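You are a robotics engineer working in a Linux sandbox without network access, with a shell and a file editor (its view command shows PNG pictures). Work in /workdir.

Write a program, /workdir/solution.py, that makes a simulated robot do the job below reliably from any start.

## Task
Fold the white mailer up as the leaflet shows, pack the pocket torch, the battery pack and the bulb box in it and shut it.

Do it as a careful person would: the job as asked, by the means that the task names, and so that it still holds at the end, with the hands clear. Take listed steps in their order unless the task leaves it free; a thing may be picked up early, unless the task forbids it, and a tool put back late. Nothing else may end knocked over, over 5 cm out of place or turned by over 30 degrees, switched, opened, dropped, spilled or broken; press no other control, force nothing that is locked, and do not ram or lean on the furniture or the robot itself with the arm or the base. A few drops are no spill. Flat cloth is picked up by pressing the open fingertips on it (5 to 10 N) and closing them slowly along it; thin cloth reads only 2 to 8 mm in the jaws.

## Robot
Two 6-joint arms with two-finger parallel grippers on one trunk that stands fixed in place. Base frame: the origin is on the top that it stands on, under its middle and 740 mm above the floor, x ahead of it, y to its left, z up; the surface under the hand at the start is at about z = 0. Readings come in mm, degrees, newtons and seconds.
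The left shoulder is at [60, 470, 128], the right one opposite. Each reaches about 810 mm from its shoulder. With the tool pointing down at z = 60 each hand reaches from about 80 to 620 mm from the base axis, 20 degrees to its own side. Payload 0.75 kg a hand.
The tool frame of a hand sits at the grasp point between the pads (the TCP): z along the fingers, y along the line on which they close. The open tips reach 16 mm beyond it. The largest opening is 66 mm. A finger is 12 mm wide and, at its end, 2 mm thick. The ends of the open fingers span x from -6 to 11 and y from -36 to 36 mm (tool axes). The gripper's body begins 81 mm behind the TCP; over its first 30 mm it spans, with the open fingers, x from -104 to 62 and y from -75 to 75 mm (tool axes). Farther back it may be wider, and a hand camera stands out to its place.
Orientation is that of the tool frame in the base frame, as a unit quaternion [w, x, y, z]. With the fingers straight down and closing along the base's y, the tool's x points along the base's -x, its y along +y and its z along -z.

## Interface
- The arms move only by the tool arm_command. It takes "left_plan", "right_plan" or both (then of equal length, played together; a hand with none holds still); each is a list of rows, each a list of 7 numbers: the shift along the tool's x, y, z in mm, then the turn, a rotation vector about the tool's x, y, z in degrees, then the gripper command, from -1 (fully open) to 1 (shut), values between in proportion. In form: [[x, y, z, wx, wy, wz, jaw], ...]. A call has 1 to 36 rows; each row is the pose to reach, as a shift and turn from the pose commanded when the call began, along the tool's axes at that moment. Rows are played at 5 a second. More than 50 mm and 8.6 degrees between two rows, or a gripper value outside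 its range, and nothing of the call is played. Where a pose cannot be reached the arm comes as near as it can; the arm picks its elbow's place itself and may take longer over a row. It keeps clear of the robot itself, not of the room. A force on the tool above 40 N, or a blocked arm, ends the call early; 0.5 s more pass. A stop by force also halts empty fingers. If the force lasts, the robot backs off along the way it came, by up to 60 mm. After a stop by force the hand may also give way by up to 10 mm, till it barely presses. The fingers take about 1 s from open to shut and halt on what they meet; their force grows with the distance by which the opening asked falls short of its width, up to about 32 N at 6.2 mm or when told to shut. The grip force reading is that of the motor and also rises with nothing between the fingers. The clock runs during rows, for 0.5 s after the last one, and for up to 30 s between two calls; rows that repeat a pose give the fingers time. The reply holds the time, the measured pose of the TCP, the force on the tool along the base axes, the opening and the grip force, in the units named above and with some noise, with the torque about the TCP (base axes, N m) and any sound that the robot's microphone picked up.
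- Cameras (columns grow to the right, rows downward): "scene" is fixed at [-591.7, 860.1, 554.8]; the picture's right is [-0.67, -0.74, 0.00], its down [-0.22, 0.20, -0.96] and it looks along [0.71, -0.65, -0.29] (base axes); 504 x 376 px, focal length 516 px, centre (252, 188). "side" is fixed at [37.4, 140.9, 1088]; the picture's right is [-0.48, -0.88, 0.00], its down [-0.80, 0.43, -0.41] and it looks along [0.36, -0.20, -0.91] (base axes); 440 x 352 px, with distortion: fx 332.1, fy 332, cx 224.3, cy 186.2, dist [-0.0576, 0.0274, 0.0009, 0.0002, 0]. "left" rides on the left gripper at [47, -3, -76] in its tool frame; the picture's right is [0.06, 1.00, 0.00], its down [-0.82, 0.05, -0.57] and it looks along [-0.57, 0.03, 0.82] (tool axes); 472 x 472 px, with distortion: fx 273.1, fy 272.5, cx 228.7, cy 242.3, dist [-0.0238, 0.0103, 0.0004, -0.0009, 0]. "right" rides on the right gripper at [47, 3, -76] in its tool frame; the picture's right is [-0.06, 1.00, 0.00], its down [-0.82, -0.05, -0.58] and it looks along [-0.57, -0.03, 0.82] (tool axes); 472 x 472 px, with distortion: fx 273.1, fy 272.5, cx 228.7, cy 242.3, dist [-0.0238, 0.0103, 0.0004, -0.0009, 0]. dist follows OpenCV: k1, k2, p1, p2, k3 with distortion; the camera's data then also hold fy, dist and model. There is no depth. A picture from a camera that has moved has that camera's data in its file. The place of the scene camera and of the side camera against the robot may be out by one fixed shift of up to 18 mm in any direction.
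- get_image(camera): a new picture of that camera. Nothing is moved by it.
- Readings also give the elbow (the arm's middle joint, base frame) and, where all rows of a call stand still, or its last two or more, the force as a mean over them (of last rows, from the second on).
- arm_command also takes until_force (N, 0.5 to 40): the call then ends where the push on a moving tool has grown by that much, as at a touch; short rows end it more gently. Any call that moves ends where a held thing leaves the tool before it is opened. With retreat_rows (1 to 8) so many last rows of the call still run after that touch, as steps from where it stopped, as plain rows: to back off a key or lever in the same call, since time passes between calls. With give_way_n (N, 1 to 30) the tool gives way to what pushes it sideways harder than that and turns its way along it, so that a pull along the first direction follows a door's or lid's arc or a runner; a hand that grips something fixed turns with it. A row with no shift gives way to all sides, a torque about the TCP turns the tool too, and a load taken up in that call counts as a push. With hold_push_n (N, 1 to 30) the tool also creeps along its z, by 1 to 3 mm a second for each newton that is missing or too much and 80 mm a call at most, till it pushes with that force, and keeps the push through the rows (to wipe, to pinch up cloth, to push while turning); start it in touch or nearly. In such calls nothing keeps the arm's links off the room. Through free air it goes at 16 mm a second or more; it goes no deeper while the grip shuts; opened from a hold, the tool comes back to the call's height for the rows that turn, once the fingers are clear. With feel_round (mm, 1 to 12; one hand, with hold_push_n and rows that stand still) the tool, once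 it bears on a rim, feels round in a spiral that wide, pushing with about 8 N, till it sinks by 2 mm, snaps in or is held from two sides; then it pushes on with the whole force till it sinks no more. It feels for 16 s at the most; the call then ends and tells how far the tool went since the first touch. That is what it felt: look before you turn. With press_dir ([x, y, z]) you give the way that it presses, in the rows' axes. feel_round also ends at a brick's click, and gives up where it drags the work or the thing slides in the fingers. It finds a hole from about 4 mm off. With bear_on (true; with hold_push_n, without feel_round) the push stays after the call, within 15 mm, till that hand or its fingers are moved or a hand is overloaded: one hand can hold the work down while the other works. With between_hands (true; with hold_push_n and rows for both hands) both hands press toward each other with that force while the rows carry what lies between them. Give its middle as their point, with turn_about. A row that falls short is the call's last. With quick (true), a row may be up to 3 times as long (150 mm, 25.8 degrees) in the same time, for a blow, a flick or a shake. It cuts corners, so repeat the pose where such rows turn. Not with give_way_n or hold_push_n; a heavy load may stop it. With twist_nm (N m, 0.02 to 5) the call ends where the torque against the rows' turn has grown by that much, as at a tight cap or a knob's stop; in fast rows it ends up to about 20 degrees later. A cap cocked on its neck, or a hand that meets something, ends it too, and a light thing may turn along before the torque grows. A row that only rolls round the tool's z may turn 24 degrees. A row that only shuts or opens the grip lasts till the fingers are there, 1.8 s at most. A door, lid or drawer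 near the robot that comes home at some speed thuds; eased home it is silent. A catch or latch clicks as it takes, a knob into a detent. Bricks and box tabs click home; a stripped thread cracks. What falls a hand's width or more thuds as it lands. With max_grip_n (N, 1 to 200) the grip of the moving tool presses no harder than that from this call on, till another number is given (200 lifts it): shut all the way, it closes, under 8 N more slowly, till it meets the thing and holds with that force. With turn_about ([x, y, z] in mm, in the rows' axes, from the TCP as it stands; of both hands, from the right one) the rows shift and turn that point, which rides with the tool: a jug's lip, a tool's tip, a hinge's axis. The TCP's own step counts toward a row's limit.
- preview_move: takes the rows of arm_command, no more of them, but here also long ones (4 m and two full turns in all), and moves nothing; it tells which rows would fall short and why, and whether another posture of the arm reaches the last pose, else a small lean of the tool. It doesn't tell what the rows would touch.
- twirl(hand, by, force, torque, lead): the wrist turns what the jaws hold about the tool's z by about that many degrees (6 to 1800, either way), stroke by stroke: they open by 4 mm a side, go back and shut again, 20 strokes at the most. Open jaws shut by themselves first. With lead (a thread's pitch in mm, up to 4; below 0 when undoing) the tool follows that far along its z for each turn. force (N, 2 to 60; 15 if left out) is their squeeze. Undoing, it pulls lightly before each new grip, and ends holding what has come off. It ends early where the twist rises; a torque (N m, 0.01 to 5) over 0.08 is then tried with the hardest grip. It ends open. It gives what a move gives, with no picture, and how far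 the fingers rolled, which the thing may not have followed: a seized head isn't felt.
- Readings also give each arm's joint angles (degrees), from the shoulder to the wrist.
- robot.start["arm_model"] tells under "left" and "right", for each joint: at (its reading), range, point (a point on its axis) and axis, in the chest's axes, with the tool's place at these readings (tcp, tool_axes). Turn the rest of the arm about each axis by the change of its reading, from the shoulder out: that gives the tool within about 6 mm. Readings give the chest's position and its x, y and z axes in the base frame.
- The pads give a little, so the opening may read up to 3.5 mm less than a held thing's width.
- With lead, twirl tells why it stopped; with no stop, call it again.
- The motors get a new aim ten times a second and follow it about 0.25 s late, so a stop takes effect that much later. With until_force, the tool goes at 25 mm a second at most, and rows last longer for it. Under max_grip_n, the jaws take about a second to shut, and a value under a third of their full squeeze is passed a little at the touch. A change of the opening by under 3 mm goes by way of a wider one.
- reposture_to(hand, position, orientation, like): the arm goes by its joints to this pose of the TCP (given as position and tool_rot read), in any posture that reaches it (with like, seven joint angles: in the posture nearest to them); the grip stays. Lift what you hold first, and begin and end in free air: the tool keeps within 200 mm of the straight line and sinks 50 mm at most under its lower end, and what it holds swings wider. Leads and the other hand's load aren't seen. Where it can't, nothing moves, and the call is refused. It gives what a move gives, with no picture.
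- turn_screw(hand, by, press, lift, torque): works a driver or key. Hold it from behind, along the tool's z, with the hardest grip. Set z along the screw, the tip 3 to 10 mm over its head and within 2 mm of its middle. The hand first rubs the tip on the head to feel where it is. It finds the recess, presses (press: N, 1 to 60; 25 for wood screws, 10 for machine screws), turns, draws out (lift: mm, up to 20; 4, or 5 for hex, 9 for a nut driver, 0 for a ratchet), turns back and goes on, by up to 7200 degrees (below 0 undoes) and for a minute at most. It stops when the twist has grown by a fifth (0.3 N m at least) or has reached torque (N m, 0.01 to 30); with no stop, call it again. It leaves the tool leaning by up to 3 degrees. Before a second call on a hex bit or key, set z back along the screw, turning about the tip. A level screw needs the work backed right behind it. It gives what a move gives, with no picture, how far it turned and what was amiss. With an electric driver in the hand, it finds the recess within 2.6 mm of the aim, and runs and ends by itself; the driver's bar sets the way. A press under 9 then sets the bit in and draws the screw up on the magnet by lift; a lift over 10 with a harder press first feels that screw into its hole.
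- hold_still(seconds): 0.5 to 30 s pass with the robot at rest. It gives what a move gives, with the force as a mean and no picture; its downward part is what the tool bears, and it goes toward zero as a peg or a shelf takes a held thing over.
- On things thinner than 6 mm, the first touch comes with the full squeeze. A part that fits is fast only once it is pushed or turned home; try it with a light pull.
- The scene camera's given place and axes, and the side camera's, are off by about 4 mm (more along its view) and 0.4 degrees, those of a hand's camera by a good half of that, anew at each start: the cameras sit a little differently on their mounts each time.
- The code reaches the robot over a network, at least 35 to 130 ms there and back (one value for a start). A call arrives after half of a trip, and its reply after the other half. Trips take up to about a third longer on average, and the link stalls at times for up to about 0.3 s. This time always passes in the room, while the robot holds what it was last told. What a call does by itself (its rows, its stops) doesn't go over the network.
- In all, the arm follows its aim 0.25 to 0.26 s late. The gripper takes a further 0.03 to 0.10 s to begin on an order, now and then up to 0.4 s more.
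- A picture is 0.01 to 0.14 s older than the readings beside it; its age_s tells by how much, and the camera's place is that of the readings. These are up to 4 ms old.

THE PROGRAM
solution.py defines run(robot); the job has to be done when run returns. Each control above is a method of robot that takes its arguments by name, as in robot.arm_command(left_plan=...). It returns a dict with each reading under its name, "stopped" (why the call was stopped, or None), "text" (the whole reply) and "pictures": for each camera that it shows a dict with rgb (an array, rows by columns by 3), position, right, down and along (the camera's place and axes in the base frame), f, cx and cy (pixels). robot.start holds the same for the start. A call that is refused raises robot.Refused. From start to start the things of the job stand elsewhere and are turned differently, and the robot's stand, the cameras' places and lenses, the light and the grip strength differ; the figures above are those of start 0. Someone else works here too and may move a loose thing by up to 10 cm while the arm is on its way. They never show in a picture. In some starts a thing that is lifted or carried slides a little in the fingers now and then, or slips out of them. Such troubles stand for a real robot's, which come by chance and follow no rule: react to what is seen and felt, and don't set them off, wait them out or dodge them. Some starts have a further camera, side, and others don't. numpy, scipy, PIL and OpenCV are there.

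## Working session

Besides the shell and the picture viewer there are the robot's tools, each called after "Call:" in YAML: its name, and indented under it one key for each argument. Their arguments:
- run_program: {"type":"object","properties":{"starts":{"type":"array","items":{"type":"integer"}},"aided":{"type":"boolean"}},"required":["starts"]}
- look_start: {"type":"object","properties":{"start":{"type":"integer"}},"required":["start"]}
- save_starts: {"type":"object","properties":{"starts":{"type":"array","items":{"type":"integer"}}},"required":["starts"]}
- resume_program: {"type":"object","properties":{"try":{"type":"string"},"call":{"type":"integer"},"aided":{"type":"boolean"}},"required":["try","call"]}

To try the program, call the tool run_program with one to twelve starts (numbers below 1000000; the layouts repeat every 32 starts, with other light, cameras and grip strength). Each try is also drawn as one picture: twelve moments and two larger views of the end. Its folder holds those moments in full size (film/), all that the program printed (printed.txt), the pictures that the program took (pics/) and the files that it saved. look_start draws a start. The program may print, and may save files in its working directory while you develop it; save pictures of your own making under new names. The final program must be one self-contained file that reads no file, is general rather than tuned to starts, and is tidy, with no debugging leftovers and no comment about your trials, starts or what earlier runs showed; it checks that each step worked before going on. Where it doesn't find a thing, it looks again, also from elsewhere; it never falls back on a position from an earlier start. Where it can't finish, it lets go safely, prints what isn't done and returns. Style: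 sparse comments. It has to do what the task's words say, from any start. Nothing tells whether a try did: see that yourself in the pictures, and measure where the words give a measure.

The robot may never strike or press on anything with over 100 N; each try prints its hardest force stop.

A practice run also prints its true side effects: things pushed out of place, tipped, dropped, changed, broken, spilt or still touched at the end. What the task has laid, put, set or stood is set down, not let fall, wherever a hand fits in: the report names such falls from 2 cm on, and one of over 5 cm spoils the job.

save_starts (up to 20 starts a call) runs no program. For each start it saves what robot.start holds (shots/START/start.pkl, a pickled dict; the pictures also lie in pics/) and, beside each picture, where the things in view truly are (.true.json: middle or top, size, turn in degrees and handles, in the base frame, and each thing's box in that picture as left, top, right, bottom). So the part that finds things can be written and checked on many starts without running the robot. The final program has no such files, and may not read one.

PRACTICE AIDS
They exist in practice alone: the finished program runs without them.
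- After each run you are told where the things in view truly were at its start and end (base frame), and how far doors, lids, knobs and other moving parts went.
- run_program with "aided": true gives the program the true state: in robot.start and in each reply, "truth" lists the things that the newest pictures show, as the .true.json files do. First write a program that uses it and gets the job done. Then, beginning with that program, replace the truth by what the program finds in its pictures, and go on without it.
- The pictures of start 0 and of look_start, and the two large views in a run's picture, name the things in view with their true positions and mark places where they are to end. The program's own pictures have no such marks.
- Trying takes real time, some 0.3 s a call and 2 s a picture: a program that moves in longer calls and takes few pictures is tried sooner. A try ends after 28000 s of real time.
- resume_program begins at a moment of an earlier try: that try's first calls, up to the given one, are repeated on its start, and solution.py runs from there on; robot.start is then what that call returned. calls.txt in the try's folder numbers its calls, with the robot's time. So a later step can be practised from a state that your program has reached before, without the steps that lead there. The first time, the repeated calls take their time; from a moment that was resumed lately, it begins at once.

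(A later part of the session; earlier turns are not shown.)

```bash
cd /workdir; cat src/d_arm.py src/b_model.py
```

```text
# ---------------------------------------------------------------- arms

JOINTS = [0, 1, 3, 4, 5, 6]
UPPER_ARM, FOREARM, HAND = np.array([59.55, 0, 300]), 300, 199.7
JOINT_DRAG = np.array([.33, .57, .42, .18, .1, .3])      # degrees that a joint trails its command
JOINT_GIVE = np.array([.55, .152, .147, .9, .45, 0])       # degrees a N m
BODY = np.array([[0, -48, -103, 27], [0, 0, -108, 30], [0, 48, -103, 27], [-42, 0, -110, 26], [-78, 0, -108, 27],
                 [48, 0, -82, 15], [0, 0, -155, 35], [0, 0, -200, 40]], float)
WALL = -600
FINGER = np.array([[4, 1, 11, 6], [3, 3, -2, 11], [1, 6, -22, 18], [0, 8, -52, 26]], float)


class Arm:
    """Joint angles are as read; adding offset to them gives the true posture."""

    def __init__(self, start, name):
        model = start['arm_model'][name]
        self.name, self.limits = name, np.array(model['range'])[JOINTS]
        self.root, self.sense = model['point'][1] + np.round(start['chest position']), np.sign(model['axis'][0][2])
        self.offset, self.bias, self.way = np.zeros((3, 6))
        self.mount = self.given_mount = inv(read_pose(start, name)) @ camera_pose(start['pictures'][name])
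        self.tints = View(start['pictures'][name], np.eye(4)).tint + np.array([-.07, .07])
        self.read(start)
        self.want, self.sent, self.opening, self.press, self.drag = self.q, None, 66, 0, 0
        self.holds, self.load, self.lean = None, np.zeros((0, 4)), 0

    def links(self, q):
        A = rot(EZ * self.sense * q[0])
        B, C = A @ rot(EY * q[1]), A @ rot(EY * (q[1] + q[2]))
        D = C @ rot(EZ * self.sense * q[3])
        R = D @ rot(EY * q[4]) @ rot(EZ * self.sense * q[5])
        elbow = self.root + B @ UPPER_ARM
        wrist = elbow + C[:, 2] * FOREARM
        turn_axes = [self.sense * EZ, A[:, 1], A[:, 1], self.sense * C[:, 2], D[:, 1], self.sense * R[:, 2]]
        return pose(R, wrist + R[:, 2] * HAND), elbow, wrist, turn_axes

    def true_pose(self, q):
        return self.links(q + self.offset)[0]

    def postures(self, T):
        """Both wrist postures for a pose; the arm is straight where it falls short."""
        w = T[:3, 3] - T[:3, 2] * HAND - self.root
        d, u, lean = norm(w), norm(UPPER_ARM), deg(np.arctan2(UPPER_ARM[0], UPPER_ARM[2]))
        turn = deg(np.arctan2(w[1], w[0]))
        bend = deg(np.arccos(np.clip((d * d - u * u - FOREARM ** 2) / (2 * u * FOREARM), -1, 1)))
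        lift = deg(np.arccos(w[2] / d) - np.arctan2(FOREARM * sin(bend), u + FOREARM * cos(bend))) - lean
        W = (rot(EZ * turn) @ rot(EY * (lift + bend + lean))).T @ T[:3, :3]
        a, b, c = deg([np.arctan2(W[1, 2], W[0, 2]), np.arccos(np.clip(W[2, 2], -1, 1)), np.arctan2(W[2, 1], -W[2, 0])])
        s = self.sense
        return [np.array([s * turn, lift, bend + lean, wrap(s * a + k), b * cos(k), wrap(s * c + k)]) for k in (0, 180)]

    def as_read(self, T, near):
        return min(self.postures(T), key=lambda q: np.abs(q - near)[3:].sum())

    def heel(self, q):
        """The bend of the upper arm, which swings backward when the hand comes near."""
        return self.root + UPPER_ARM[2] * np.array([sin(q[1]) * cos(q[0]), self.sense * sin(q[1]) * sin(q[0]), cos(q[1])])

    def room(self, q):
        return min(*(q - self.limits[:, 0]), *(self.limits[:, 1] - q), q[2] - 28, self.heel(q)[1] - WALL - 62)

    def solve(self, T, near):
        q = self.as_read(T, near + self.offset) - self.offset
        if self.room(q) < 2:
            raise Trouble(f'the {self.name} hand cannot reach {np.round(T[:3, 3])}')
        return q

    def line(self, poses, q, mm, degrees):
        path, A = [q], self.true_pose(q)
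        for B in poses:
            n = int(np.ceil(max(1, *np.divide(gap(A, B), (mm, degrees)))))
            for i in range(n):
                path.append(self.solve(blend(A, B, (i + 1) / n), path[-1]))
            A = B

    def read(self, reply):
        self.q = self.as_read(read_pose(reply, self.name), np.array(reply[self.name + '_joint angles'])[JOINTS])
        self.force = np.array(reply.get(self.name + '_mean force', reply[self.name + '_ft_force']))
        self.width = reply[self.name + '_width']

    @property
    def at(self):
        return self.true_pose(self.q)

    @property
    def goal(self):
        return self.true_pose(self.want)

    def command(self, q):
        """The pose to send so that the soft joints come to rest at q, pressing down and dragging as told."""
        T, elbow, wrist, turn_axes = self.links(q)
        step = (T - self.links(self.want)[0])[:2, 3]
        self.way, self.want = np.clip(self.way + (q - self.want) * 10, -1, 1), q
        pivots = [self.root, self.root, elbow, elbow, wrist, wrist]
        forces = [(1, .3 * self.root + .7 * elbow, 7.85 * EZ), (2, elbow + (wrist - elbow) / 3, 3.14 * EZ),
                  (3, wrist + (elbow - wrist) / 6, 4.02 * EZ), (4, apply(T, [0, 0, -147]), 1.18 * EZ),
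                  (5, apply(T, [-10, 0, -95]), 6.87 * EZ),
                  (5, apply(T, [4, 0, 16]), np.r_[self.drag * step / (norm(step) + .1), -1] * self.press)]
        load = [sum(np.cross(at - pivots[i], f / 1000) @ turn_axes[i] for k, at, f in forces if k >= i) for i in range(6)]
        return self.links(q + JOINT_GIVE * load + self.bias + JOINT_DRAG * self.way)[0]

    def spheres(self, q, fingers=None):
        """The hand and the forearm as spheres, with 'all' of the fingers, their 'roots' or none of them."""
        T, elbow, wrist, _ = self.links(q + self.offset)
        finger = FINGER[{'all': 0, 'roots': 2, None: 4}[fingers]:] + [0, self.opening / 2, 0, 0]
        hand = np.r_[BODY, finger, finger * [1, -1, 1, 1], self.load[:None if fingers == 'all' else 0]]
        arm = [[*(wrist + (elbow - wrist) * t), 32 + 24 * t] for t in np.linspace(.2, 1, 5)] + [[*self.heel(q), 48]]
        return np.r_[np.c_[apply(T, hand[:, :3]), hand[:, 3]], arm]


class Rig:
    """Moves both arms and keeps them clear of each other and of what stands about."""

    def __init__(self, robot):
        self.robot = robot
        self.arms = self.left, self.right = [Arm(robot.start, name) for name in ('left', 'right')]
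        self.M, self.angles, self.doubts, self.clicks, self.failures = np.eye(4), {}, [], 0, 0
        self.dice = np.random.default_rng(0)
        self.fixtures = np.array([[0, 0, z, 48 if z < 100 else 35] for z in range(20, 700, 40)]
                                 + [[*a.root[:2], z, r] for a in self.arms for z, r in ((0, 95), (90, 65))], float)

    def other(self, arm):
        return self.right if arm is self.left else self.left

    def bent(self, name):
        return self.angles.get(name, 0)

    def call(self, name, **args):
        reply = getattr(self.robot, name)(**args)
        if 'left_position' in reply:
            for arm in self.arms:
                arm.read(reply)
        self.clicks += ''.join(re.findall('heard:.*', reply.get('text', ''))).count('click')
        return reply

    def card(self, *changes, but=(), wary=0):
        """Spheres on the raised parts of the mailer, as it is and with each change of its creases."""
        keep = np.array([name not in but for name in PANELS])[GRID_PANEL]
        P = np.concatenate([folded({**self.angles, **change}, GRID_PANEL[keep], GRID_AT[keep])
                            for change in ({}, *changes, *self.doubts)])
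        P = np.unique(np.round(P[P[:, 2] > 8] / 6), axis=0) * 6
        return np.c_[apply(self.M, P), 3 + wary * P[:, 2]]

    def clearance(self, arm, path, around, fingers):
        around, out = np.r_[self.fixtures, around], []
        for q in path:
            S = arm.spheres(q, fingers)
            low = (S[:, 2] - S[:, 3])[:None if fingers == 'all' else len(BODY)]
            out.append(min(distance(S, around), low.min() - 14, (S[:, 1] - S[:, 3]).min() - WALL))
        return np.array(out)

    def choose(self, arm, options, around=None, fingers=None, limit=60, costs=None):
        """Of the options (lists of poses), the number of the easiest one and its path in the joints."""
        mate, ranked = self.other(arm), []
        around = mate.spheres(mate.q, 'all') if around is None else around
        for k, poses in enumerate(options):
            for q in arm.postures(poses[0]):
                try:
                    path = arm.line(poses, q - arm.offset, 25, 8)
                except Trouble:
                    continue
                cost = (np.abs(path[0] - arm.want).sum() / 60 + max(0, np.abs(np.diff(path, axis=0)).max() - 14)
                        + max(0, 10 - min(map(arm.room, path))) + max(0, 14 - np.abs(path[:, 4]).min()))
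                cost += (0 if costs is None else costs[k]) + self.dice.uniform(-3, 3) * self.failures
                ranked.append((cost, k, path))
        best = (limit, None, None)
        for cost, k, path in sorted(ranked, key=lambda r: r[0]):
            if cost < best[0]:
                cost += 1.5 * max(0, 20 - self.clearance(arm, path, around, fingers).min())
                best = min(best, (cost, k, path), key=lambda r: r[0])
        if best[1] is None:
            raise Trouble(f'the {arm.name} hand has no way to work at {np.round(options[0][-1][:3, 3])}')
        self.cost = best[0]
        return best[1:]

    def route(self, arm, q, legs):
        """Postures to pass on the way to q, each leg straight in the joints; legs keeps their shortfalls of room."""
        def lifted(near):
            found = [[]]
            for dz, back in itertools.product((50, 110, 180), (0, 80, -80)):
                T = raised(arm.true_pose(near), dz)
                T[:2, 3] += back * unit(arm.root[:2] - T[:2, 3])
                try:
                    found.append([arm.solve(T, near)])
                except Trouble:
                    pass
            return found

        def shortfall(a, b):
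            key = a.tobytes() + b.tobytes()
            if key not in legs:
                t = np.linspace(0, 1, int(np.abs(b - a).max() / 6) + 8)
                clear = self.clearance(arm, a + (b - a) * t[:, None], around, 'all')
                allowed = np.minimum(20, np.minimum(max(clear[0] - 3, -30) + 200 * t * (clear[0] < 20),
                                                    max(clear[-1] - 3, -30) + 200 * (1 - t) * (clear[-1] < 20)))
                legs[key] = max(0, (allowed - clear).max())
            return legs[key]

        mate = self.other(arm)
        best, around = (np.inf, [q]), np.r_[self.card(wary=.06), mate.spheres(mate.q, 'all')]
        for a, b in sorted(itertools.product(lifted(arm.want), lifted(q)), key=lambda ab: len(ab[0] + ab[1])):
            way = [arm.want, *a, *b, q]
            best = min(best, (sum(map(shortfall, way, way[1:])), way[1:]), key=lambda r: r[0])
            if best[0] == 0:
                break
        return best[1]

    def jump(self, arm, q):
        """Goes to a posture by the joints, and tells whether the robot found a way."""
        before, T = (arm.want, arm.way), arm.command(q)
        x, y, z, w = Rotation.from_matrix(T[:3, :3]).as_quat().tolist()
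        try:
            reply = self.call('reposture_to', hand=arm.name, position=T[:3, 3].tolist(), orientation=[w, x, y, z],
                              like=np.insert(q, 2, 0).tolist())
        except self.robot.Refused as refusal:
            self.note(f'REFUSED {refusal} {before[0]} {q}')
            arm.want, arm.way = before
            return False
        if self.let_slip(arm, reply):
            return self.jump(arm, q)
        arm.sent = T
        self.check(reply)
        return True

    def travel(self, arm, q):
        """Goes to a posture in jumps so short that the robot takes them straight in the joints."""
        count = int(np.abs(q - arm.want)[:5].max() / 120) + 1
        return all(self.jump(arm, step) for step in np.linspace(arm.want, q, count + 1)[1:])

    def let_slip(self, arm, reply):
        """Whether the call ended only because a flap that was being pushed slid out of the fingers."""
        return not arm.holds and 'left the tool' in (reply['stopped'] or '')

    def anchor(self, arm):
        """Makes the commanded pose known again, as rows count from it."""
        if arm.sent is None and not self.jump(arm, arm.q):
            arm.sent = arm.links(arm.q)[0]

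    def check(self, reply):
        if reply['stopped'] or 'out of reach' in reply['text'] or 'short by' in reply['text']:
            for arm in self.arms:
                arm.want, arm.sent, arm.press = arm.q, None, 0
            raise Trouble(reply['stopped'] or 'a move fell short')

    def go(self, arm, q, opening=None):
        """Takes the hand through free air to a posture."""
        if opening is not None and opening < arm.opening:
            self.grip(arm, opening)
        legs = {}
        for _ in range(6):
            refused = next((step for step in self.route(arm, q, legs) if not self.travel(arm, step)), None)
            if refused is None:
                break
            legs[arm.want.tobytes() + refused.tobytes()] = 999
        need(refused is None, f'the {arm.name} hand finds no way')
        if opening is not None and opening > arm.opening:
            self.grip(arm, opening)

    def play(self, arm, path, openings=None, **extras):
        """Takes the arm through the postures, with an opening for each."""
        self.anchor(arm)
        rows, done = [(arm.sent, arm.opening)], 1
        for q, arm.opening in zip(path, openings or [arm.opening] * len(path)):
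            A, B = rows[-1][0], arm.command(q)
            n = int(np.ceil(max(1, *np.divide(gap(A, B), (49, 8.4)))))
            rows += [(blend(A, B, (i + 1) / n), arm.opening) for i in range(n)]
        while done < len(rows):
            batch = rows[done:done + 36]
            steps = [(inv(arm.sent) @ T, opening) for T, opening in batch]
            plan = [np.r_[D[:3, 3], rotvec(D[:3, :3]), 1 - w / 33].tolist() for D, w in steps]
            arm.sent = batch[-1][0]
            reply = self.call('arm_command', **{arm.name + '_plan': plan}, **extras)
            if self.let_slip(arm, reply):
                row = re.search(r'row (\d+)', reply['stopped'])
                done += max(1, int(row[1]) - 1) if row else 36
                arm.sent = None
                self.anchor(arm)
            else:
                self.check(reply)
                done += 36
        arm.want = path[-1]

    def move(self, arm, *poses, openings=None, mm=12, degrees=4, rest=0, **extras):
        path, widths = [arm.want], [arm.opening]
        for T, width in zip(poses, openings or widths * len(poses)):
            leg = list(arm.line([T], path[-1], mm, degrees)[1:])
            path, widths = path + leg, widths + list(np.linspace(widths[-1], width, len(leg) + 1)[1:])
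        self.play(arm, path[1:] + path[-1:] * rest, widths[1:] + widths[-1:] * rest, **extras)

    def follow(self, arm, poses, **extras):
        """Takes the hand through the poses, one pose a row."""
        self.play(arm, arm.line(poses, arm.want, 999, 999)[1:], **extras)

    def grip(self, arm, opening, **extras):
        self.play(arm, [arm.want], [opening], **extras)

    def bear(self, arm, force):
        arm.press, arm.drag = force, 0
        self.play(arm, [arm.want])

    def lean_on(self, arm, T, force):
        """Feels for the surface near the pose and presses on it; gives how much higher it lies."""
        for dz in (2.5, 1.2, 0, -1.5):
            self.move(arm, raised(T, dz), mm=6)
            if arm.force[2] > 10:
                break
        higher = min(3, (arm.at - T)[2, 3])
        arm.want = arm.solve(raised(T, higher), arm.want)
        self.bear(arm, force)
        return higher

    def settle(self, arm, tolerance=1.0):
        for _ in range(2):
            if gap(arm.at, arm.goal)[0] < tolerance:
                break
            error = arm.want - arm.q
            big = np.abs(error) > .06
            arm.bias += error * big * np.where(error * arm.way > 0, 1, .5)
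            arm.way = np.where(big, np.sign(error), arm.way)
            self.play(arm, [arm.want] * 2)

    def insist(self, arm, T, most=20):
        """Pushes on till the hand is at the pose in spite of what resists it."""
        more = np.zeros(3)
        for _ in range(2):
            more += (T - arm.at)[:3, 3]
            self.move(arm, pose(None, more * min(1, most / norm(more))) @ T, mm=4, rest=1)

    def picture(self, arm):
        cam = self.call('get_image', camera=arm.name)['pictures'][arm.name]
        q = arm.as_read(camera_pose(cam) @ inv(arm.given_mount), arm.q)
        return View(cam, arm.true_pose(q) @ arm.mount, q, arm.tints)


# ---------------------------------------------------------------- the mailer
# Its frame: origin under the middle of the floor, y toward the lid; '+' and '-' are the ends along x.

CARD = 3.0


def mirrored(points):
    return [(-x, y) for x, y in points[::-1]]


def arc(x, y, r, a0, a1, n):
    return [(x + r * cos(a), y + r * sin(a)) for a in np.linspace(a0, a1, n)]


def make_panels():
    """name: (parent, a point of the crease, the way out across it, outline)"""
    corner = [(72, 217.2), *arc(50, 252, 22, 0, 90, 5)]
    panels = {
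        'floor': (None, (0, 0), (1, 0), [(-88.3, -52.5), (88.3, -52.5), (88.3, 52.5), (-88.3, 52.5)]),
        'front': ('floor', (0, -52.5), (0, -1),
                  [(-85, -115), *arc(0, -115, 11, 180, 0, 7), (85, -115), (85, -52.5), (-85, -52.5)]),
        'back': ('floor', (0, 52.5), (0, 1), [(-85, 52.5), (85, 52.5), (85, 115.5), (-85, 115.5)]),
        'lid': ('back', (0, 115.5), (0, 1), [(-77, 115.5), (77, 115.5), (77, 217.2), (-77, 217.2)]),
        'tuck': ('lid', (0, 217.2), (0, 1), corner + mirrored(corner))}
    ear = [(85, 56.3), (130, 56.3), (133, 59.5), (133, 97.3), (109, 111), (85, 113.2)]
    wing = [(77, 118.4), (86, 119.5), (97, 124.4), (109, 133.8), (120, 145.8), (130.8, 161), (130.8, 191), (77, 210.5)]
    ends = {
        'back ear': ('back', (85, 52.5), ear),
        'front ear': ('front', (85, -52.5), [(x, -y) for x, y in ear[::-1]]),
        'wing': ('lid', (77, 115.5), wing),
        'outer': ('floor', (88.3, 0), [(88.3, -53.2), (151.2, -53.2), (151.2, 53.2), (88.3, 53.2)]),
        'rim': ('outer', (151.2, 0), [(151.2, -49), (158.3, -49), (158.3, 49), (151.2, 49)]),
        'inner': ('rim', (158.3, 0), [(158.3, -49), (219, -46.3), (219, 46.3), (158.3, 49)])}
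    for s, mark in ((1, '+'), (-1, '-')):
        for name, (parent, (x, y), outline) in ends.items():
            parent += mark if parent in ends else ''
            panels[name + mark] = (parent, (s * x, y), (s, 0), outline if s > 0 else mirrored(outline))
    return {name: (parent, pose(axes(EZ, np.cross(EZ, [*way, 0])), (*point, CARD / 2)), np.array(outline, float))
            for name, (parent, point, way, outline) in panels.items()}


PANELS = make_panels()
SLOTS = [np.array([(-2.3, -11.5), (-2.3, 11.5), (2.3, 11.5), (2.3, -11.5)]) + (x, y)
         for x in (-81.7, 81.7) for y in (-27.6, 27.6)]
MARK = {1: '+', -1: '-'}


def panel_poses(angles):
    poses = {}
    for name, (parent, H, _) in PANELS.items():
        poses[name] = poses[parent] @ about(H[:3, 3], -angles.get(name, 0) * H[:3, 1]) if parent else np.eye(4)
    return poses


def crease(name, angles):
    """Frame on a crease: x runs on from the parent panel, y along the crease, z out of the parent's inner face."""
    parent, H, _ = PANELS[name]
    return panel_poses(angles)[parent] @ H


def inside(outline, xy):
    a, b = outline, np.roll(outline, -1, 0)
    x, y = xy[:, :1], xy[:, 1:2]
    with np.errstate(all='ignore'):
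        cross = a[:, 0] + (y - a[:, 1]) * (b[:, 0] - a[:, 0]) / (b[:, 1] - a[:, 1])
        return (((a[:, 1] > y) != (b[:, 1] > y)) & (x < cross)).sum(1) % 2 == 1


def panel_edges():
    """Points along the panels' edges: panel number, place, outward normal and whether the edge is cut."""
    rows = []
    for k, (name, (_, _, outline)) in enumerate(PANELS.items()):
        for ring in [outline] + (SLOTS if name == 'floor' else []):
            for a, b in zip(ring, np.roll(ring, -1, 0)):
                t, n = unit(b - a), max(1, int(norm(b - a) / 4))
                rows += [(k, *(a + (b - a) * (i + .5) / n), CARD / 2, t[1], -t[0], 0) for i in range(n)]
    rows = np.array(rows)
    probe = rows[:, 1:3] + rows[:, 4:6] / 2
    cut = ~np.any([inside(p[2], probe) for p in PANELS.values()], 0) | np.any([inside(s, probe) for s in SLOTS], 0)
    keep = cut | (np.arange(len(cut)) % 2 == 0)
    return rows[keep, 0].astype(int), rows[keep, 1:4], rows[keep, 4:], cut[keep]


def surface_grid():
    grid = np.mgrid[-216:217:12, -112:275:12].reshape(2, -1).T.astype(float)
    rows = np.array([(k, x, y, CARD / 2) for k, p in enumerate(PANELS.values()) for x, y in grid[inside(p[2], grid)]])
    return np.r_[rows[:, 0].astype(int), EDGE_PANEL[::2]], np.r_[rows[:, 1:], EDGE_AT[::2]]


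EDGE_PANEL, EDGE_AT, EDGE_OUT, EDGE_CUT = panel_edges()
GRID_PANEL, GRID_AT = surface_grid()
FACES = len(GRID_AT) - len(EDGE_AT[::2])


def folded(angles, panel, points, w=1):
    T = np.array(list(panel_poses(angles).values()))[panel]
    return np.einsum('nij,nj->ni', T[:, :3, :3], points) + w * T[:, :3, 3]


def hidden(angles, eye, points, panel):
    """Which points lie behind another panel as seen from the eye."""
    out = np.zeros(len(points), bool)
    for k, (name, T) in enumerate(panel_poses(angles).items()):
        e, p = apply(inv(T), eye) - EZ * CARD / 2, apply(inv(T), points) - EZ * CARD / 2
        with np.errstate(all='ignore'):
            t = e[2] / (e[2] - p[:, 2])
        near = (panel != k) & (t > 0) & ((1 - t) * norm(p - e, axis=1) > .5)
        out[near] |= inside(PANELS[name][2], (e + (p[near] - e) * t[near, None])[:, :2])
    return out
```

```bash
cd /workdir; cat src/a_geo.py src/c_see.py
```

```text
"""Folds the white mailer, packs the torch, the battery pack and the bulb box, and shuts it."""
import itertools
import re

import cv2
import numpy as np
from scipy.ndimage import gaussian_filter, map_coordinates
from scipy.optimize import least_squares
from scipy.spatial import KDTree
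from scipy.spatial.distance import cdist
from scipy.spatial.transform import Rotation

rad, deg, norm = np.radians, np.degrees, np.linalg.norm
EX, EY, EZ = np.eye(3)


class Trouble(Exception):
    pass


def need(condition, trouble):
    if not condition:
        raise Trouble(trouble)


# ---------------------------------------------------------------- geometry

def sin(a):
    return np.sin(rad(a))


def cos(a):
    return np.cos(rad(a))


def wrap(a):
    return (a + 180) % 360 - 180


def unit(v):
    return np.asarray(v, float) / norm(v)


def rot(v):
    return cv2.Rodrigues(rad(np.asarray(v, float)))[0]


def rotvec(R):
    return deg(Rotation.from_matrix(R).as_rotvec())


def pose(R=None, p=(0, 0, 0)):
    T = np.eye(4)
    T[:3, 3] = p
    if R is not None:
        T[:3, :3] = R
    return T


def inv(T):
    return pose(T[:3, :3].T, -T[:3, :3].T @ T[:3, 3])


def apply(T, P):
    return np.asarray(P, float) @ T[:3, :3].T + T[:3, 3]


def about(point, turn):
    R = rot(turn)
    return pose(R, point - R @ point)


def planar(x, y, yaw):
    return pose(rot([0, 0, yaw]), (x, y, 0))


def back(T, distance):
    return T @ pose(None, -EZ * distance)


def yaw_of(T):
    return deg(np.arctan2(T[1, 0], T[0, 0]))


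def raised(T, dz):
    return pose(None, (0, 0, dz)) @ T


def blend(A, B, t):
    return pose(A[:3, :3] @ rot(t * rotvec(A[:3, :3].T @ B[:3, :3])), A[:3, 3] + t * (B[:3, 3] - A[:3, 3]))


def delta(A, B):
    return np.r_[B[:3, 3] - A[:3, 3], rotvec(B[:3, :3] @ A[:3, :3].T)]


def nudge(T, d):
    return pose(rot(d[3:]) @ T[:3, :3], T[:3, 3] + d[:3])


def gap(A, B):
    d = delta(A, B)
    return norm(d[:3]), norm(d[3:])


def alike(A, B, mm=20, degrees=8):
    return np.all(np.less(gap(A, B), (mm, degrees)))


def grid(xs, ys):
    return np.stack(np.meshgrid(xs, ys, [0.], indexing='ij'), -1)[:, :, 0]


def distance(A, B):
    """The least distance between two sets of spheres."""
    return (cdist(A[:, :3], B[:, :3]) - A[:, 3:] - B[:, 3]).min()


def axes(z, y):
    z = unit(z)
    y = unit(y - z * np.dot(y, z))
    return np.stack([np.cross(y, z), y, z], 1)


def aim(azimuth, tilt, roll=0):
    """Tool pointing down, tilted toward the azimuth, closing across it at roll 0."""
    return rot([0, 0, azimuth]) @ rot([0, 180 - tilt, 0]) @ rot([0, 0, roll])


def tool(R, point, opening=0, finger=0, reach=16):
    """Tool pose that puts a fingertip (finger = +1 or -1), or the middle between them, at the point."""
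    return pose(R, point - R @ [4, finger * opening / 2, reach])


def read_pose(reply, hand):
    w, x, y, z = reply[hand + '_tool_rot']
    return pose(Rotation.from_quat([x, y, z, w]).as_matrix(), reply[hand + '_position'])


def camera_pose(cam):
    U, _, V = np.linalg.svd(np.stack([cam['right'], cam['down'], cam['along']], 1))
    return pose(U @ V, cam['position'])


def project(cam, P):
    z = np.maximum(P[..., 2], 1e-3)
    x, y = P[..., 0] / z, P[..., 1] / z
    k = cam.get('dist', np.zeros(5))
    r2 = np.minimum(x * x + y * y, 3)
    g = 1 + k[0] * r2 + k[1] * r2 ** 2 + k[4] * r2 ** 3
    u = x * g + 2 * k[2] * x * y + k[3] * (r2 + 2 * x * x)
    v = y * g + k[2] * (r2 + 2 * y * y) + 2 * k[3] * x * y
    return np.stack([cam['f'] * u + cam['cx'], cam.get('fy', cam['f']) * v + cam['cy']], -1)


def sample(image, uv, order=1, outside=None):
    mode = dict(mode='nearest') if outside is None else dict(mode='constant', cval=outside)
    return map_coordinates(image, [uv[..., 1], uv[..., 0]], order=order, **mode)


# ---------------------------------------------------------------- pictures

FINGER_OUTLINE = np.array([[19.8, 14.8, -29.7], [9, .25, 16.2], [-.7, -.35, 15.3], [-20.1, 6.05, -24.2]])
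FACE, OUTLINE, FLUTES = range(3)
TORCH, BATTERY, BULB = 'pocket torch', 'battery pack', 'bulb box'
# size, length of the coloured part, 1 or -1 for a light or dark end, test on red and blue against green
ITEMS = {TORCH: ((87, 18, 18), 67, -1, lambda red, blue: (red > .4) & (blue > -.45)),
         BATTERY: ((52, 30, 16), 44, 1, lambda red, blue: (blue - red > .3) & (blue > .06)),
         BULB: ((45, 26, 16), 45, 0, lambda red, blue: (blue < -.8) & (np.abs(red) < .45))}


def in_sight(eye, angles):
    """Marks that can be seen from the eye: number of the edge point, kind, offset from it and the way across."""
    P, out = folded(angles, EDGE_PANEL, EDGE_AT), folded(angles, EDGE_PANEL, EDGE_OUT, 0)
    up = folded(angles, EDGE_PANEL, np.tile(EZ, (len(P), 1)), 0)
    ray = (P - eye) / norm(P - eye, axis=1)[:, None]
    across = np.cross(ray, np.cross(up, out))
    across *= (np.sign((across * out).sum(1)) / (norm(across, axis=1) + 1e-9))[:, None]
    facing = -(ray * up).sum(1)
    half = CARD / 2 * np.where(EDGE_CUT, np.abs((across * up).sum(1)), 1)[:, None]
    offsets = np.array([np.sign(facing)[:, None] * up * CARD / 2, across * half, 0 * P])
    past = P + across * (half + 2.6) - eye
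    ground = eye - past * (eye[2] / np.minimum(past[:, 2], -1e-3))[:, None]
    open_cut = EDGE_CUT & ~hidden(angles, eye, P + offsets[FACE] + out, EDGE_PANEL)
    kind, i = np.nonzero([open_cut & (np.abs(facing) > .15) & (up[:, 2] * facing > .15),
                          (norm(ground, axis=1) < 420) & ~hidden(angles, eye, ground, -1),
                          open_cut & ((ray * out).sum(1) < -.45)])
    return i, kind, offsets[kind, i], across[i]


class View:
    """A picture with the camera's pose in the base frame."""

    def __init__(self, cam, C, posture=None, tints=(.03, .4)):
        self.cam, self.C, self.posture = cam, C, posture
        rgb = cam['rgb'].astype(np.float32)
        soft = cv2.GaussianBlur(rgb, (0, 0), 1)
        green = gaussian_filter(np.log((rgb[..., 1] + 8) / (rgb[..., 0] + 8)), .8)
        counts, levels = np.histogram(green[soft[..., 1] > np.maximum(60, soft[..., 2])], np.arange(*tints, .01))
        counts = gaussian_filter(counts.astype(float), 1.5)
        peaks = 1 + np.flatnonzero(counts[1:-1] > np.maximum(np.maximum(counts[2:], counts[:-2]), 1200))
        self.tint = levels[peaks[-1]] + .005 if len(peaks) else np.mean(tints)
        self.green = green - self.tint
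        self.table = np.clip(1 + self.green / .15, 0, 1)
        light = np.percentile(np.r_[soft[..., 1][self.table > .7], 130], 70)
        block = np.ones((9, 9), np.uint8)
        dark = ((soft.max(2) < .6 * light) & (self.table < .55)).astype(np.uint8)
        self.robot = cv2.dilate(cv2.morphologyEx(dark, cv2.MORPH_OPEN, block), block)
        self.maps = -gaussian_filter(rgb[..., 0], .7) / 60, self.table * 1.3, np.clip(-self.green - .17, 0, .2) * 11
        self.white = (1 - 2 * self.table) * (self.robot == 0)

    def under(self, image, points):
        """What the image holds where the points are seen, and 0 for those out of sight."""
        P = apply(inv(self.C), points)
        return sample(image, project(self.cam, P), 0, 0) * (P[..., 2] > .55 * norm(P, axis=-1))

    def onto(self, pixels, z):
        cam, eye = self.cam, self.C[:3, 3]
        K = np.array([[cam['f'], 0, cam['cx']], [0, cam.get('fy', cam['f']), cam['cy']], [0, 0, 1]])
        xy = cv2.undistortPoints(pixels.astype(float), K, np.array(cam.get('dist', np.zeros(5))))[:, 0]
        rays = np.c_[xy, np.ones(len(xy))] @ self.C[:3, :3].T
        return eye + rays * (z - eye[2]) / np.minimum(rays[:, 2:], -.05)

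    def shadow(self, M, angles, corner, shape, cell):
        """The cells of a grid on the table that the mailer hides."""
        mask, eye = np.zeros(shape, np.float32), self.C[:3, 3]
        for (_, _, outline), T in zip(PANELS.values(), panel_poses(angles).values()):
            rays = apply(M @ T, np.c_[outline, np.full(len(outline), CARD / 2)]) - eye
            cells = ((eye - rays * eye[2] / np.minimum(rays[:, 2:], -10))[:, :2] - corner) / cell
            cv2.fillPoly(mask, [cells[:, ::-1].round().astype(np.int32)], 1)
        return mask

    def locate(self, angles, near, span, turns):
        """Seeks the mailer's silhouette about a place; gives how well it fits at best, and where."""
        cell, half, best = 5, 320, (-1, near)
        steps = np.arange(-span - half, span + half + 1, cell)
        white = self.under(self.white, grid(near[0, 3] + steps, near[1, 3] + steps)).astype(np.float32)
        for turn in turns:
            M = near @ planar(0, 0, turn)
            mask = self.shadow(M, angles, M[:2, 3] - half, (2 * half // cell + 1,) * 2, cell)
            ring = cv2.dilate(mask, np.ones((11, 11))) - mask
            scores = cv2.matchTemplate(white, mask / max(1, mask.sum()) - ring / max(1, ring.sum()), cv2.TM_CCORR)
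            i, k = np.unravel_index(scores.argmax(), scores.shape)
            best = max(best, (scores[i, k] / 2, planar(i * cell - span, k * cell - span, 0) @ M), key=lambda r: r[0])
        return best

    def find(self, name, floor=0):
        """The places of the patches that have an item's colour and size, each with its misfit."""
        (length, width, height), painted, end, colour = ITEMS[name]
        r, g, b = np.moveaxis(np.log(self.cam['rgb'] + 8.), 2, 0)
        found, eye, z = [], self.C[:3, 3], floor + height / 2
        lettering = np.ones((int(6 * self.cam['f'] / eye[2]) | 1,) * 2)
        mask = cv2.morphologyEx(colour(r - g, b - g).astype(np.uint8), cv2.MORPH_CLOSE, lettering)
        for contour in cv2.findContours(mask, cv2.RETR_EXTERNAL, cv2.CHAIN_APPROX_NONE)[0]:
            hull = cv2.convexHull(contour)
            if cv2.contourArea(contour) < max(30, .75 * cv2.contourArea(hull)):
                continue
            m = cv2.moments(self.onto(hull, z)[:, :2].astype(np.float32))
            centre = np.array([m['m10'] / m['m00'], m['m01'] / m['m00'], z])
            spread, ways = np.linalg.eigh(np.array([[m['mu20'], m['mu11']], [m['mu11'], m['mu02']]]) / m['m00'])
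            ray, along = centre - eye, np.r_[ways[:, 1], 0]
            size = np.sqrt(12 * np.abs(spread)) + norm(ray) / self.cam['f']
            sides = .6 * height * np.abs(ray[:2] @ ways) / -ray[2]
            misfit = norm((size - sides) / (width, painted) - 1)
            ends = self.under(.7 * end * g - self.table, centre + np.outer([1, -1], along) * length / 2)
            along *= 1 if ends[0] >= ends[1] else -1
            if misfit < .3 and -ray[2] > .5 * norm(ray):
                found.append((misfit, pose(axes(EZ, np.cross(EZ, along)), centre + along * (length - painted) / 2)))
        return found

    def edges(self, C, angles, reach):
        """Seeks each mark across its edge; gives point, kind, way across, place found and whether it is clear."""
        i, kind, offset, across = in_sight(C[:3, 3], angles)
        P = folded(angles, EDGE_PANEL[i], EDGE_AT[i])
        base, uv, ahead = (project(self.cam, apply(inv(C), P + d)) for d in (0, offset, offset + across))
        n = (ahead - uv) / (norm(ahead - uv, axis=1)[:, None] + 1e-9)
        ok = (apply(inv(C), P)[:, 2] > 20) & (sample(self.robot, uv, 0, 1) == 0)
        i, kind, base, uv, n = (a[ok] for a in (i, kind, base, uv, n))
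        s = np.arange(-reach - 3.5, reach + 3.51, .5)
        line, beside = uv[:, None] + n[:, None] * s[:, None], n[:, None, ::-1] * [1.5, -1.5]
        profile = np.zeros(line.shape[:2])
        for k, image in enumerate(self.maps):
            profile[kind == k] = np.mean([sample(image, (line + d * beside)[kind == k]) for d in (-1, 0, 1)], 0)

        def at(d):
            return profile[:, 7 + d:len(s) - 7 + d]

        ridge = (at(-2) + at(0) + at(2)) / 3 - (at(-7) + at(7)) / 2
        score = np.choose(kind[:, None], [at(2) - at(-2), (at(2) + at(4) - at(-2) - at(-4)) / 2, ridge])
        score *= sample(self.robot, line, 0, 1)[:, 7:-7] == 0
        s = s[7:-7]
        j = ((np.minimum(score, 1) + .2 * score) * (1 - .5 * (s / reach) ** 2)).argmax(1).clip(1, len(s) - 2)
        a, b, c = (score[np.arange(len(j)), j + k] for k in (-1, 0, 1))
        found = s[j] + .5 * np.clip((a - c) / (2 * (a - 2 * b + c) - 1e-6), -1, 1)
        return i, kind, n, (base * n).sum(1) + found, (b > .37) & (a > 0) & (c > 0)


class Fit:
    """Fits the mailer's place, the free creases (name: spread in degrees) and small camera errors to a view."""

    def __init__(self, view, M, angles, free=(), slide=(8, 8, 3), camera=(.8, .25), reaches=(16, 10, 6, 4, 3)):
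        self.view, free = view, dict(free)
        spread = np.r_[slide, list(free.values()), np.repeat(camera, 3)]
        x = np.zeros(len(spread))

        def state(x):
            v = x * spread
            place = M @ planar(*v[:3])
            bent = {**angles, **{name: angles.get(name, 0) + d for name, d in zip(free, v[3:])}}
            return place, bent, nudge(inv(place) @ view.C, v[-6:])

        def errors(x):
            _, bent, C = state(x)
            return (project(view.cam, apply(inv(C), folded(bent, EDGE_PANEL[i], EDGE_AT[i]))) * n).sum(1) - target

        for reach in reaches:
            _, bent, C = state(x)
            i, kind, n, target, clear = view.edges(C, bent, reach)
            for _ in range(3):
                r = errors(x)
                J = np.stack([(errors(x + 1e-3 * e) - r) * 1e3 for e in np.eye(len(x))], 1)
                weight = clear / (1 + (4 * r / reach) ** 2) * (2 / reach) ** 2 * np.where(kind == FACE, 1, .5)
                A = J.T @ (J * weight[:, None]) + np.eye(len(x))
                x = x - np.linalg.solve(A, J.T @ (weight * r) + x)
        self.M, self.angles, self.camera = state(x)
        self.covariance = np.linalg.inv(A) * np.outer(spread, spread)
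        matched, sure = clear & (np.abs(errors(x)) < 1.6), kind == OUTLINE
        self.matched, self.share = matched.sum(), (matched & sure).sum() / max(1, sure.sum())
        P = apply(inv(self.camera), folded(self.angles, GRID_PANEL[:FACES], GRID_AT[:FACES]))
        under = view.under(view.white, apply(view.C, P))
        self.bare = (under < -.4).sum() / max(40, (under != 0).sum())
        uv = project(view.cam, apply(inv(self.camera), folded(self.angles, EDGE_PANEL[i], EDGE_AT[i])))
        self.stray = (sample(view.white, (uv + 9 * n)[sure], 0, 0) > .3).sum() / max(1, sure.sum())
        self.score = (self.matched - ((kind != FACE) & ~matched).sum() / 3) * (1 - 2 * self.bare)
        self.good = self.matched > 30 and self.share > .45 and self.bare < .12
        self.wrong = self.bare > .2 or (self.share < .25 and self.matched < 30 < sure.sum())


def camera_shift(views, mount):
    """How far a hand's camera sits from its given place, from the outlines of the open fingers."""
    points, ways = [], []
    for side in (-1, 1):
        f = (FINGER_OUTLINE + [0, 33, 0]) * [1, side, 1]
        for k, parts in enumerate((np.linspace(.3, .93, 8), (.3, .5, .7), np.linspace(.07, .9, 8))):
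            points += [f[k] + (f[k + 1] - f[k]) * t for t in parts]
            ways += [unit(f[k + 1] - f[k]) * side] * len(parts)
    points, shift = np.array(points), np.zeros(3)
    image = gaussian_filter(np.max([w.cam['rgb'][..., 1] for w in views], 0).astype(np.float32), .7)

    def pixels(P):
        return project(views[0].cam, apply(inv(mount), P))

    for reach in (22, 14, 8, 4, 3):
        uv = pixels(points - shift)
        t = pixels(points + ways - shift) - uv
        n = t[:, ::-1] * [-1, 1] / norm(t, axis=1)[:, None]
        s = np.arange(-reach - 1, reach + 1.01, .25)
        profile = sample(image, uv[:, None] + n[:, None] * s[:, None])
        step = (profile[:, 8:] - profile[:, :-8]) * np.sign(np.median(profile[:, -1] - profile[:, 0]))
        step *= np.minimum(profile[:, 8:], profile[:, :-8]) < 110
        target, clear = (uv * n).sum(1) + s[4:-4][step.argmax(1)], step.max(1) > 20
        shift = least_squares(lambda d: np.r_[((pixels(points - d) * n).sum(1) - target) * clear, d / 2.5],
                              shift, loss='cauchy', f_scale=reach / 5).x
    return shift
```

```bash
cd /workdir/dev; cat hx.py res.py full.py build.py ed.py dry.sh sum.sh sh.sh lg.py; cat mk7.py sheet.py tp.py
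```

```text
from sol import *
import pickle,glob,time,os
np.set_printoptions(suppress=True,precision=1,linewidth=250)
NM={'front wall':'front','back wall':'back','lid':'lid','tuck flap':'tuck'}
for a,t in (('left','-'),('right','+')):
    NM.update({f'{a} back ear':'back ear'+t,f'{a} front ear':'front ear'+t,f'{a} lid wing':'wing'+t,f'{a} outer wall':'outer'+t,f'{a} wall top':'rim'+t,f'{a} inner wall':'inner'+t})
def SH(n): return n.replace('back ear','be').replace('front ear','fe').replace('outer','o').replace('inner','i').replace('rim','r').replace('wing','w')
def S(v): return '('+','.join(str(int(round(x))) for x in v)+')'
def out(*a):
    with open('dbg.txt','a') as f: print(*a,file=f)
def truth(r,name='white mailer'):
    t=[t for t in r.get('truth',[]) if t['name']==name]; return t[0] if t else None
def tangles(r): return {NM[t['name'][13:]]:t['now'] for t in r.get('truth',[]) if t['name'][13:] in NM}
def tpose(r,name='white mailer'):
    m=truth(r,name); return planar(*m['centre'][:2],m['yaw']) if m else None
class Dev(Job):
    def __init__(s,robot):
        s.log=[]; s.n=0; s.ta={}; s.shown={}; s.last=None; s.tag=''; s.ti={}; s.clock=0; s.marks=True; super().__init__(robot)
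    def call(s,name,**k):
        r=super().call(name,**k); s.n+=1; s.ta.update(tangles(r)); s.clock=r.get('clock',s.clock)
        s.ti.update({t['name']:t for t in r.get('truth',[]) if t['name'] in ITEMS})
        if 'hand' in k: s.last=k['hand']
        for h in ('left','right'):
            if h+'_plan' in k: s.last=h
        s.log.append(dict(n=s.n,name=name,args=k if name!='arm_command' else None,r=r,M=s.M,ang=dict(s.angles),ta=dict(s.ta),tag=s.tag,arms={a.name:dict(q=a.q,want=a.want,off=a.offset,X=a.mount,X0=a.given_mount,T=a.at,width=a.width) for a in s.arms}))
        t=r.get('text','')
        snd=[l for l in t.split('\n') if any(w in l for w in ('sound','heard','click','thud','short by','out of reach'))]
        if r.get('stopped') or snd: out(f'  {s.n} !!',r.get('stopped') or '',*[l[:150] for l in snd])
        return r
    def note(s,what):
        s.tag=what.strip('#')
        if what.endswith('#'): s.call('get_image',camera=getattr(s,'cam','scene'))
        r=s.log[-1]['r'] if s.log else {}; o=f'{s.n:3d} {s.tag}:'
        if getattr(s,'quiet',None) and what.startswith(s.quiet): return
        for k,v in sorted(s.ta.items()):
            if abs(v-s.shown.get(k,0))>1.5: o+=f' {SH(k)}={v:.0f}'; s.shown[k]=v
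        m=truth(r)
        if m and s.M is not None: o+=f" M{S([*apply(inv(s.M),m['centre'])[:2],wrap(m['yaw']-yaw_of(s.M))])}"+(f" t{m['tilt']}" if m['tilt'] else '')
        if s.last and s.M is not None and not what.startswith(('look','work','view','cal')):
            a=getattr(s,s.last); I=inv(s.M); o+=f' {a.name[0]}{S(apply(I@a.at,[4,0,16]))} e{S(I[:3,:3]@(a.at-a.goal)[:3,3])} F{S(I[:3,:3]@a.force)}'
        if what.startswith('item'):
            nm=what[5:]; P=s.items.get(nm); t=s.ti.get(nm)
            o=f'{s.n:3d} {s.tag}: '+('none' if P is None else f'{S(P[:2,3])}'+(f" err{S([*apply(inv(P),t['centre'])[:2],wrap(t['yaw']-yaw_of(P))])}" if t else ''))
        if what.startswith(('put','down')):
            o+=' '+' '.join(f"{k[:3]}{S([*apply(inv(s.M),t['centre']),wrap(t['yaw']-yaw_of(s.M)),t['tilt']])}" for k,t in s.ti.items())
        if what.startswith('STEP'):
            s.step=[n for n,_ in Job.steps(s)].index(what[5:])
            o+=f' clock {s.clock:.0f}'
            if s.marks and s.n: s.mark(str(s.n))
        out(o)
    def mark(s,name):
        robot,log=s.robot,s.log; s.robot=None; s.log=[]; pickle.dump(s,open(f'mark_{name}.pkl','wb')); s.robot,s.log=robot,log
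    def choose(s,arm,options,around=None,fingers=None,limit=60,costs=None):
        s.cost=99
        try: return super().choose(arm,options,around,fingers,limit,costs)
        finally:
            if s.cost>float(os.environ.get('WHY',999)):
                m=s.other(arm); A=np.r_[s.fixtures,m.spheres(m.q,'all') if around is None else around]; I=inv(s.M); rows=[]
                for k,poses in enumerate(options):
                    for q in arm.postures(poses[0]):
                        try: p=arm.line(poses,q-arm.offset,25,8)
                        except Trouble as e: rows.append((999,f'      {k} {e} q{S(q)}')); continue
                        c=s.clearance(arm,p,A,fingers); i=c.argmin(); P=arm.spheres(p[i],fingers); D=cdist(P[:,:3],A[:,:3])-P[:,3:]-A[:,3]; a,b=np.unravel_index(D.argmin(),D.shape)
                        f=np.abs(np.diff(p,axis=0)).max(); ro=min(map(arm.room,p)); q5=np.abs(p[:,4]).min()
                        rows.append((max(0,f-14)+max(0,10-ro)+max(0,14-q5)+1.5*max(0,20-c.min()),f'      {k} fast {f:.0f} room {ro:.0f} q5 {q5:.0f} clear {c.min():.0f} at {i}/{len(p)} sph{a} {D.min():.0f} vs {S(apply(I,A[b,:3]))} q{S(p[0])}'))
                for r in sorted(rows)[:int(os.environ.get('TOP',3))]: out(r[1])
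    def steps(s): return Job.steps(s)[getattr(s,'first',0):getattr(s,'lastt',99)+1]
    def sync(s): s.angles.update(s.ta)
    def save(s):
        for e in s.log:
            if e['name']!='get_image': e['r']={k:v for k,v in e['r'].items() if k!='pictures'}
        pickle.dump(s.log,open('log.pkl','wb'))
def restore(robot,run,name):
    j=pickle.load(open(glob.glob(f'/workdir/runs/{run}*/mark_{name}.pkl')[0],'rb')); j.robot=robot; j.clicks=0
    j.call('hold_still',seconds=.5)
    for a in j.arms: a.sent=None; a.press=getattr(a,'press',0)
    return j
from hx import *
import traceback,json
def run(robot):
    c=json.load(open('/workdir/dev/res.json')); j=restore(robot,c['run'],c['call']); j.marks=True
    try:
        if c.get('code'): exec(c['code'])
        else: j.first=j.step; j.lastt=c['last']; j.do()
    except Exception: out(traceback.format_exc()); raise
    finally: j.save()
from hx import *
import traceback
def run(robot):
    j=Dev(robot)
    try: j.do()
    except Exception: out(traceback.format_exc()); raise
    finally: j.save()
import glob,re
def source(): return ''.join(open(f).read() for f in sorted(glob.glob('/workdir/src/?_*.py')))
def tidy():
    s=source().replace('    def note(self, what):\n        pass\n\n','')
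    s=''.join(l for l in s.splitlines(True) if not re.match(r'\s*(self\.note\(|self\.cost = )',l))
    s=re.sub(r'\n{4,}','\n\n\n',s)
    assert 'note(' not in s and 'self.cost' not in s
    compile(s,'s','exec'); return s
if __name__=='__main__': open('/workdir/solution.py','w').write(tidy())
S='/workdir/src/'; A,B,C,D,L,H,J=(S+f for f in ('a_geo.py','b_model.py','c_see.py','d_arm.py','e_look.py','f_hands.py','g_job.py'))
def sub(f,a,b,n=1):
    s=open(f).read(); assert a in s,(f,a); open(f,'w').write(s.replace(a,b,n))
def span(f,a,b,new):
    s=open(f).read(); i=s.index(a); k=s.index(b,i+1) if b else len(s); open(f,'w').write(s[:i]+new+s[k:])
#!/bin/bash
cd /workdir/dev; export OMP_NUM_THREADS=1 OPENBLAS_NUM_THREADS=1
M='look,over,front done,raised,dwelt,back done,ear,prised,rim,rolled,turn,side done,shut ,wing,tuck,propped,seized,carried,gripped,down,put,STEP the,STEP sh,STEP fi,view leaf'
timeout 570 python3 fk.py "$1" "$M" > /tmp/d0.txt 2>&1 & timeout 570 python3 fk.py "$2" "$M" > /tmp/d1.txt 2>&1; wait; cat /tmp/d0.txt /tmp/d1.txt > /tmp/d.txt
awk '/^start/{print $2": "s" t"$4; s=""} /STEP lay/{on=1} /^start|STEP pack/{on=0} on&&/item/{s=s" "substr($3,1,3)$5} on&&/slid/{s=s" slid"} /cost/{c=$0; sub(/.*cost /,"",c); if (c+0>'${1:-20}') s=s" COST"c$1} /TROUBLE|close|Error|CAL/{s=s" "$0}' /tmp/d.txt | cut -c1-220
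#!/bin/bash
for r in /workdir/runs/$1*; do echo == $r; sed 's/np.[a-z]*64//g' $r/dbg.txt | sed -n "/${2:-.}/,\$p" | grep -v "${3:-zzz}" | cut -c1-${W:-150}; done
import sys
from vw import *
L=load(sys.argv[1])
for e in L:
    if int(sys.argv[2])<=e['n']<=int(sys.argv[3]) and 'left_position' in e['r']:
        I=inv(e['M']); o=f"{e['n']} {e['name'][:5]} {e['tag'][:12]}"
        for h in ('left','right'):
            if len(sys.argv)>4 and sys.argv[4]!=h[0]: continue
            a=e['arms'][h]; o+=f" | {h[0]}{S(apply(I@a['T'],[4,0,16]))} F{S(I[:3,:3]@e['r'][h+'_ft_force'])} w{a['width']:.0f}"
        P=tpose(e['r']); o+=f" M{S([*(I@P)[:2,3],yaw_of(I@P)])}" if P is not None else ''
        print(o,e['r'].get('clock'))
# mk7.py run:n,run:n cols size  -> overlays of the belief after that picture
import sys
from vw import *
ims=[]
for it in sys.argv[1].split(','):
    run,n=it.split(':'); L=load(run); e=[x for x in L if x['n']==int(n)][0]; nx=[x for x in L if x['n']==e['n']+1][0]
    v=view(e); f=Fit(v,nx['M'],nx['ang']); im,c=marks(v,f); cv2.putText(im,it,(4,30),0,1,(255,0,0),2); ims.append(im); print(it,c,f.matched,round(f.share,2),round(f.bare,2))
show(ims,int(sys.argv[2]),int(sys.argv[3]))
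import sys
from hx import *
cv2.imwrite('/workdir/pics/a.png',np.zeros((8,8,3),np.uint8))
run=sorted(glob.glob('/workdir/runs/'+sys.argv[1]+'*'))[0]; L=pickle.load(open(run+'/log.pkl','rb'))
E=[e for e in L if e['name']=='get_image']
sel=eval('E'+sys.argv[2]) if sys.argv[2][0]=='[' else [e for e in E if str(e['n']) in sys.argv[2].split(',')]
w=int(sys.argv[3]) if len(sys.argv)>3 else 400; nc=int(sys.argv[4]) if len(sys.argv)>4 else 4
ims=[]
for e in sel:
    name=e['args']['camera']; cam=e['r']['pictures'][name]; im=cam['rgb']
    if name in('left','right'): im=im[::-1,::-1]
    elif e['M'] is not None:
        c=apply(inv(camera_pose(cam)),apply(e['M'],[0,20,60])); u=project(cam,c); r=int(cam['f']*float(os.environ.get('R',240))/c[2]); im=cv2.getRectSubPix(np.ascontiguousarray(im),(2*r,2*r),tuple(map(float,u)))
    im=cv2.resize(im,(w,w),interpolation=cv2.INTER_CUBIC); cv2.putText(im,f"{e['n']} {name[:2]} {e['tag']}",(4,16),0,.5,(255,0,0),1); ims.append(im)
while len(ims)%nc: ims.append(ims[0]*0)
cv2.imwrite('/workdir/pics/a.png',np.vstack([np.hstack(ims[i:i+nc]) for i in range(0,len(ims),nc)])[...,::-1])
from vw import *
import sys
for it in sys.argv[1:]:
    run,n=it.split(':'); L=load(run); n=int(n)
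    for e in L:
        if n-3<=e['n']<=n and 'left_position' in e['r']:
            h='left' if e['arms']['left']['T'][2,3]<e['arms']['right']['T'][2,3] else 'right'
            a=e['arms'][h]; I=inv(e['M']); T=I@a['T']; w=a['width']
            print(it[-7:],e['n'],h[0],'tips',*[np.round(apply(T,[4,s*w/2,16]),1) for s in (1,-1)],'w',w,'F',S(I[:3,:3]@e['r'][h+'_ft_force']),'grip',e['r'][h+'_gripper_force'],'tq',e['r'][h+'_torque'])
```

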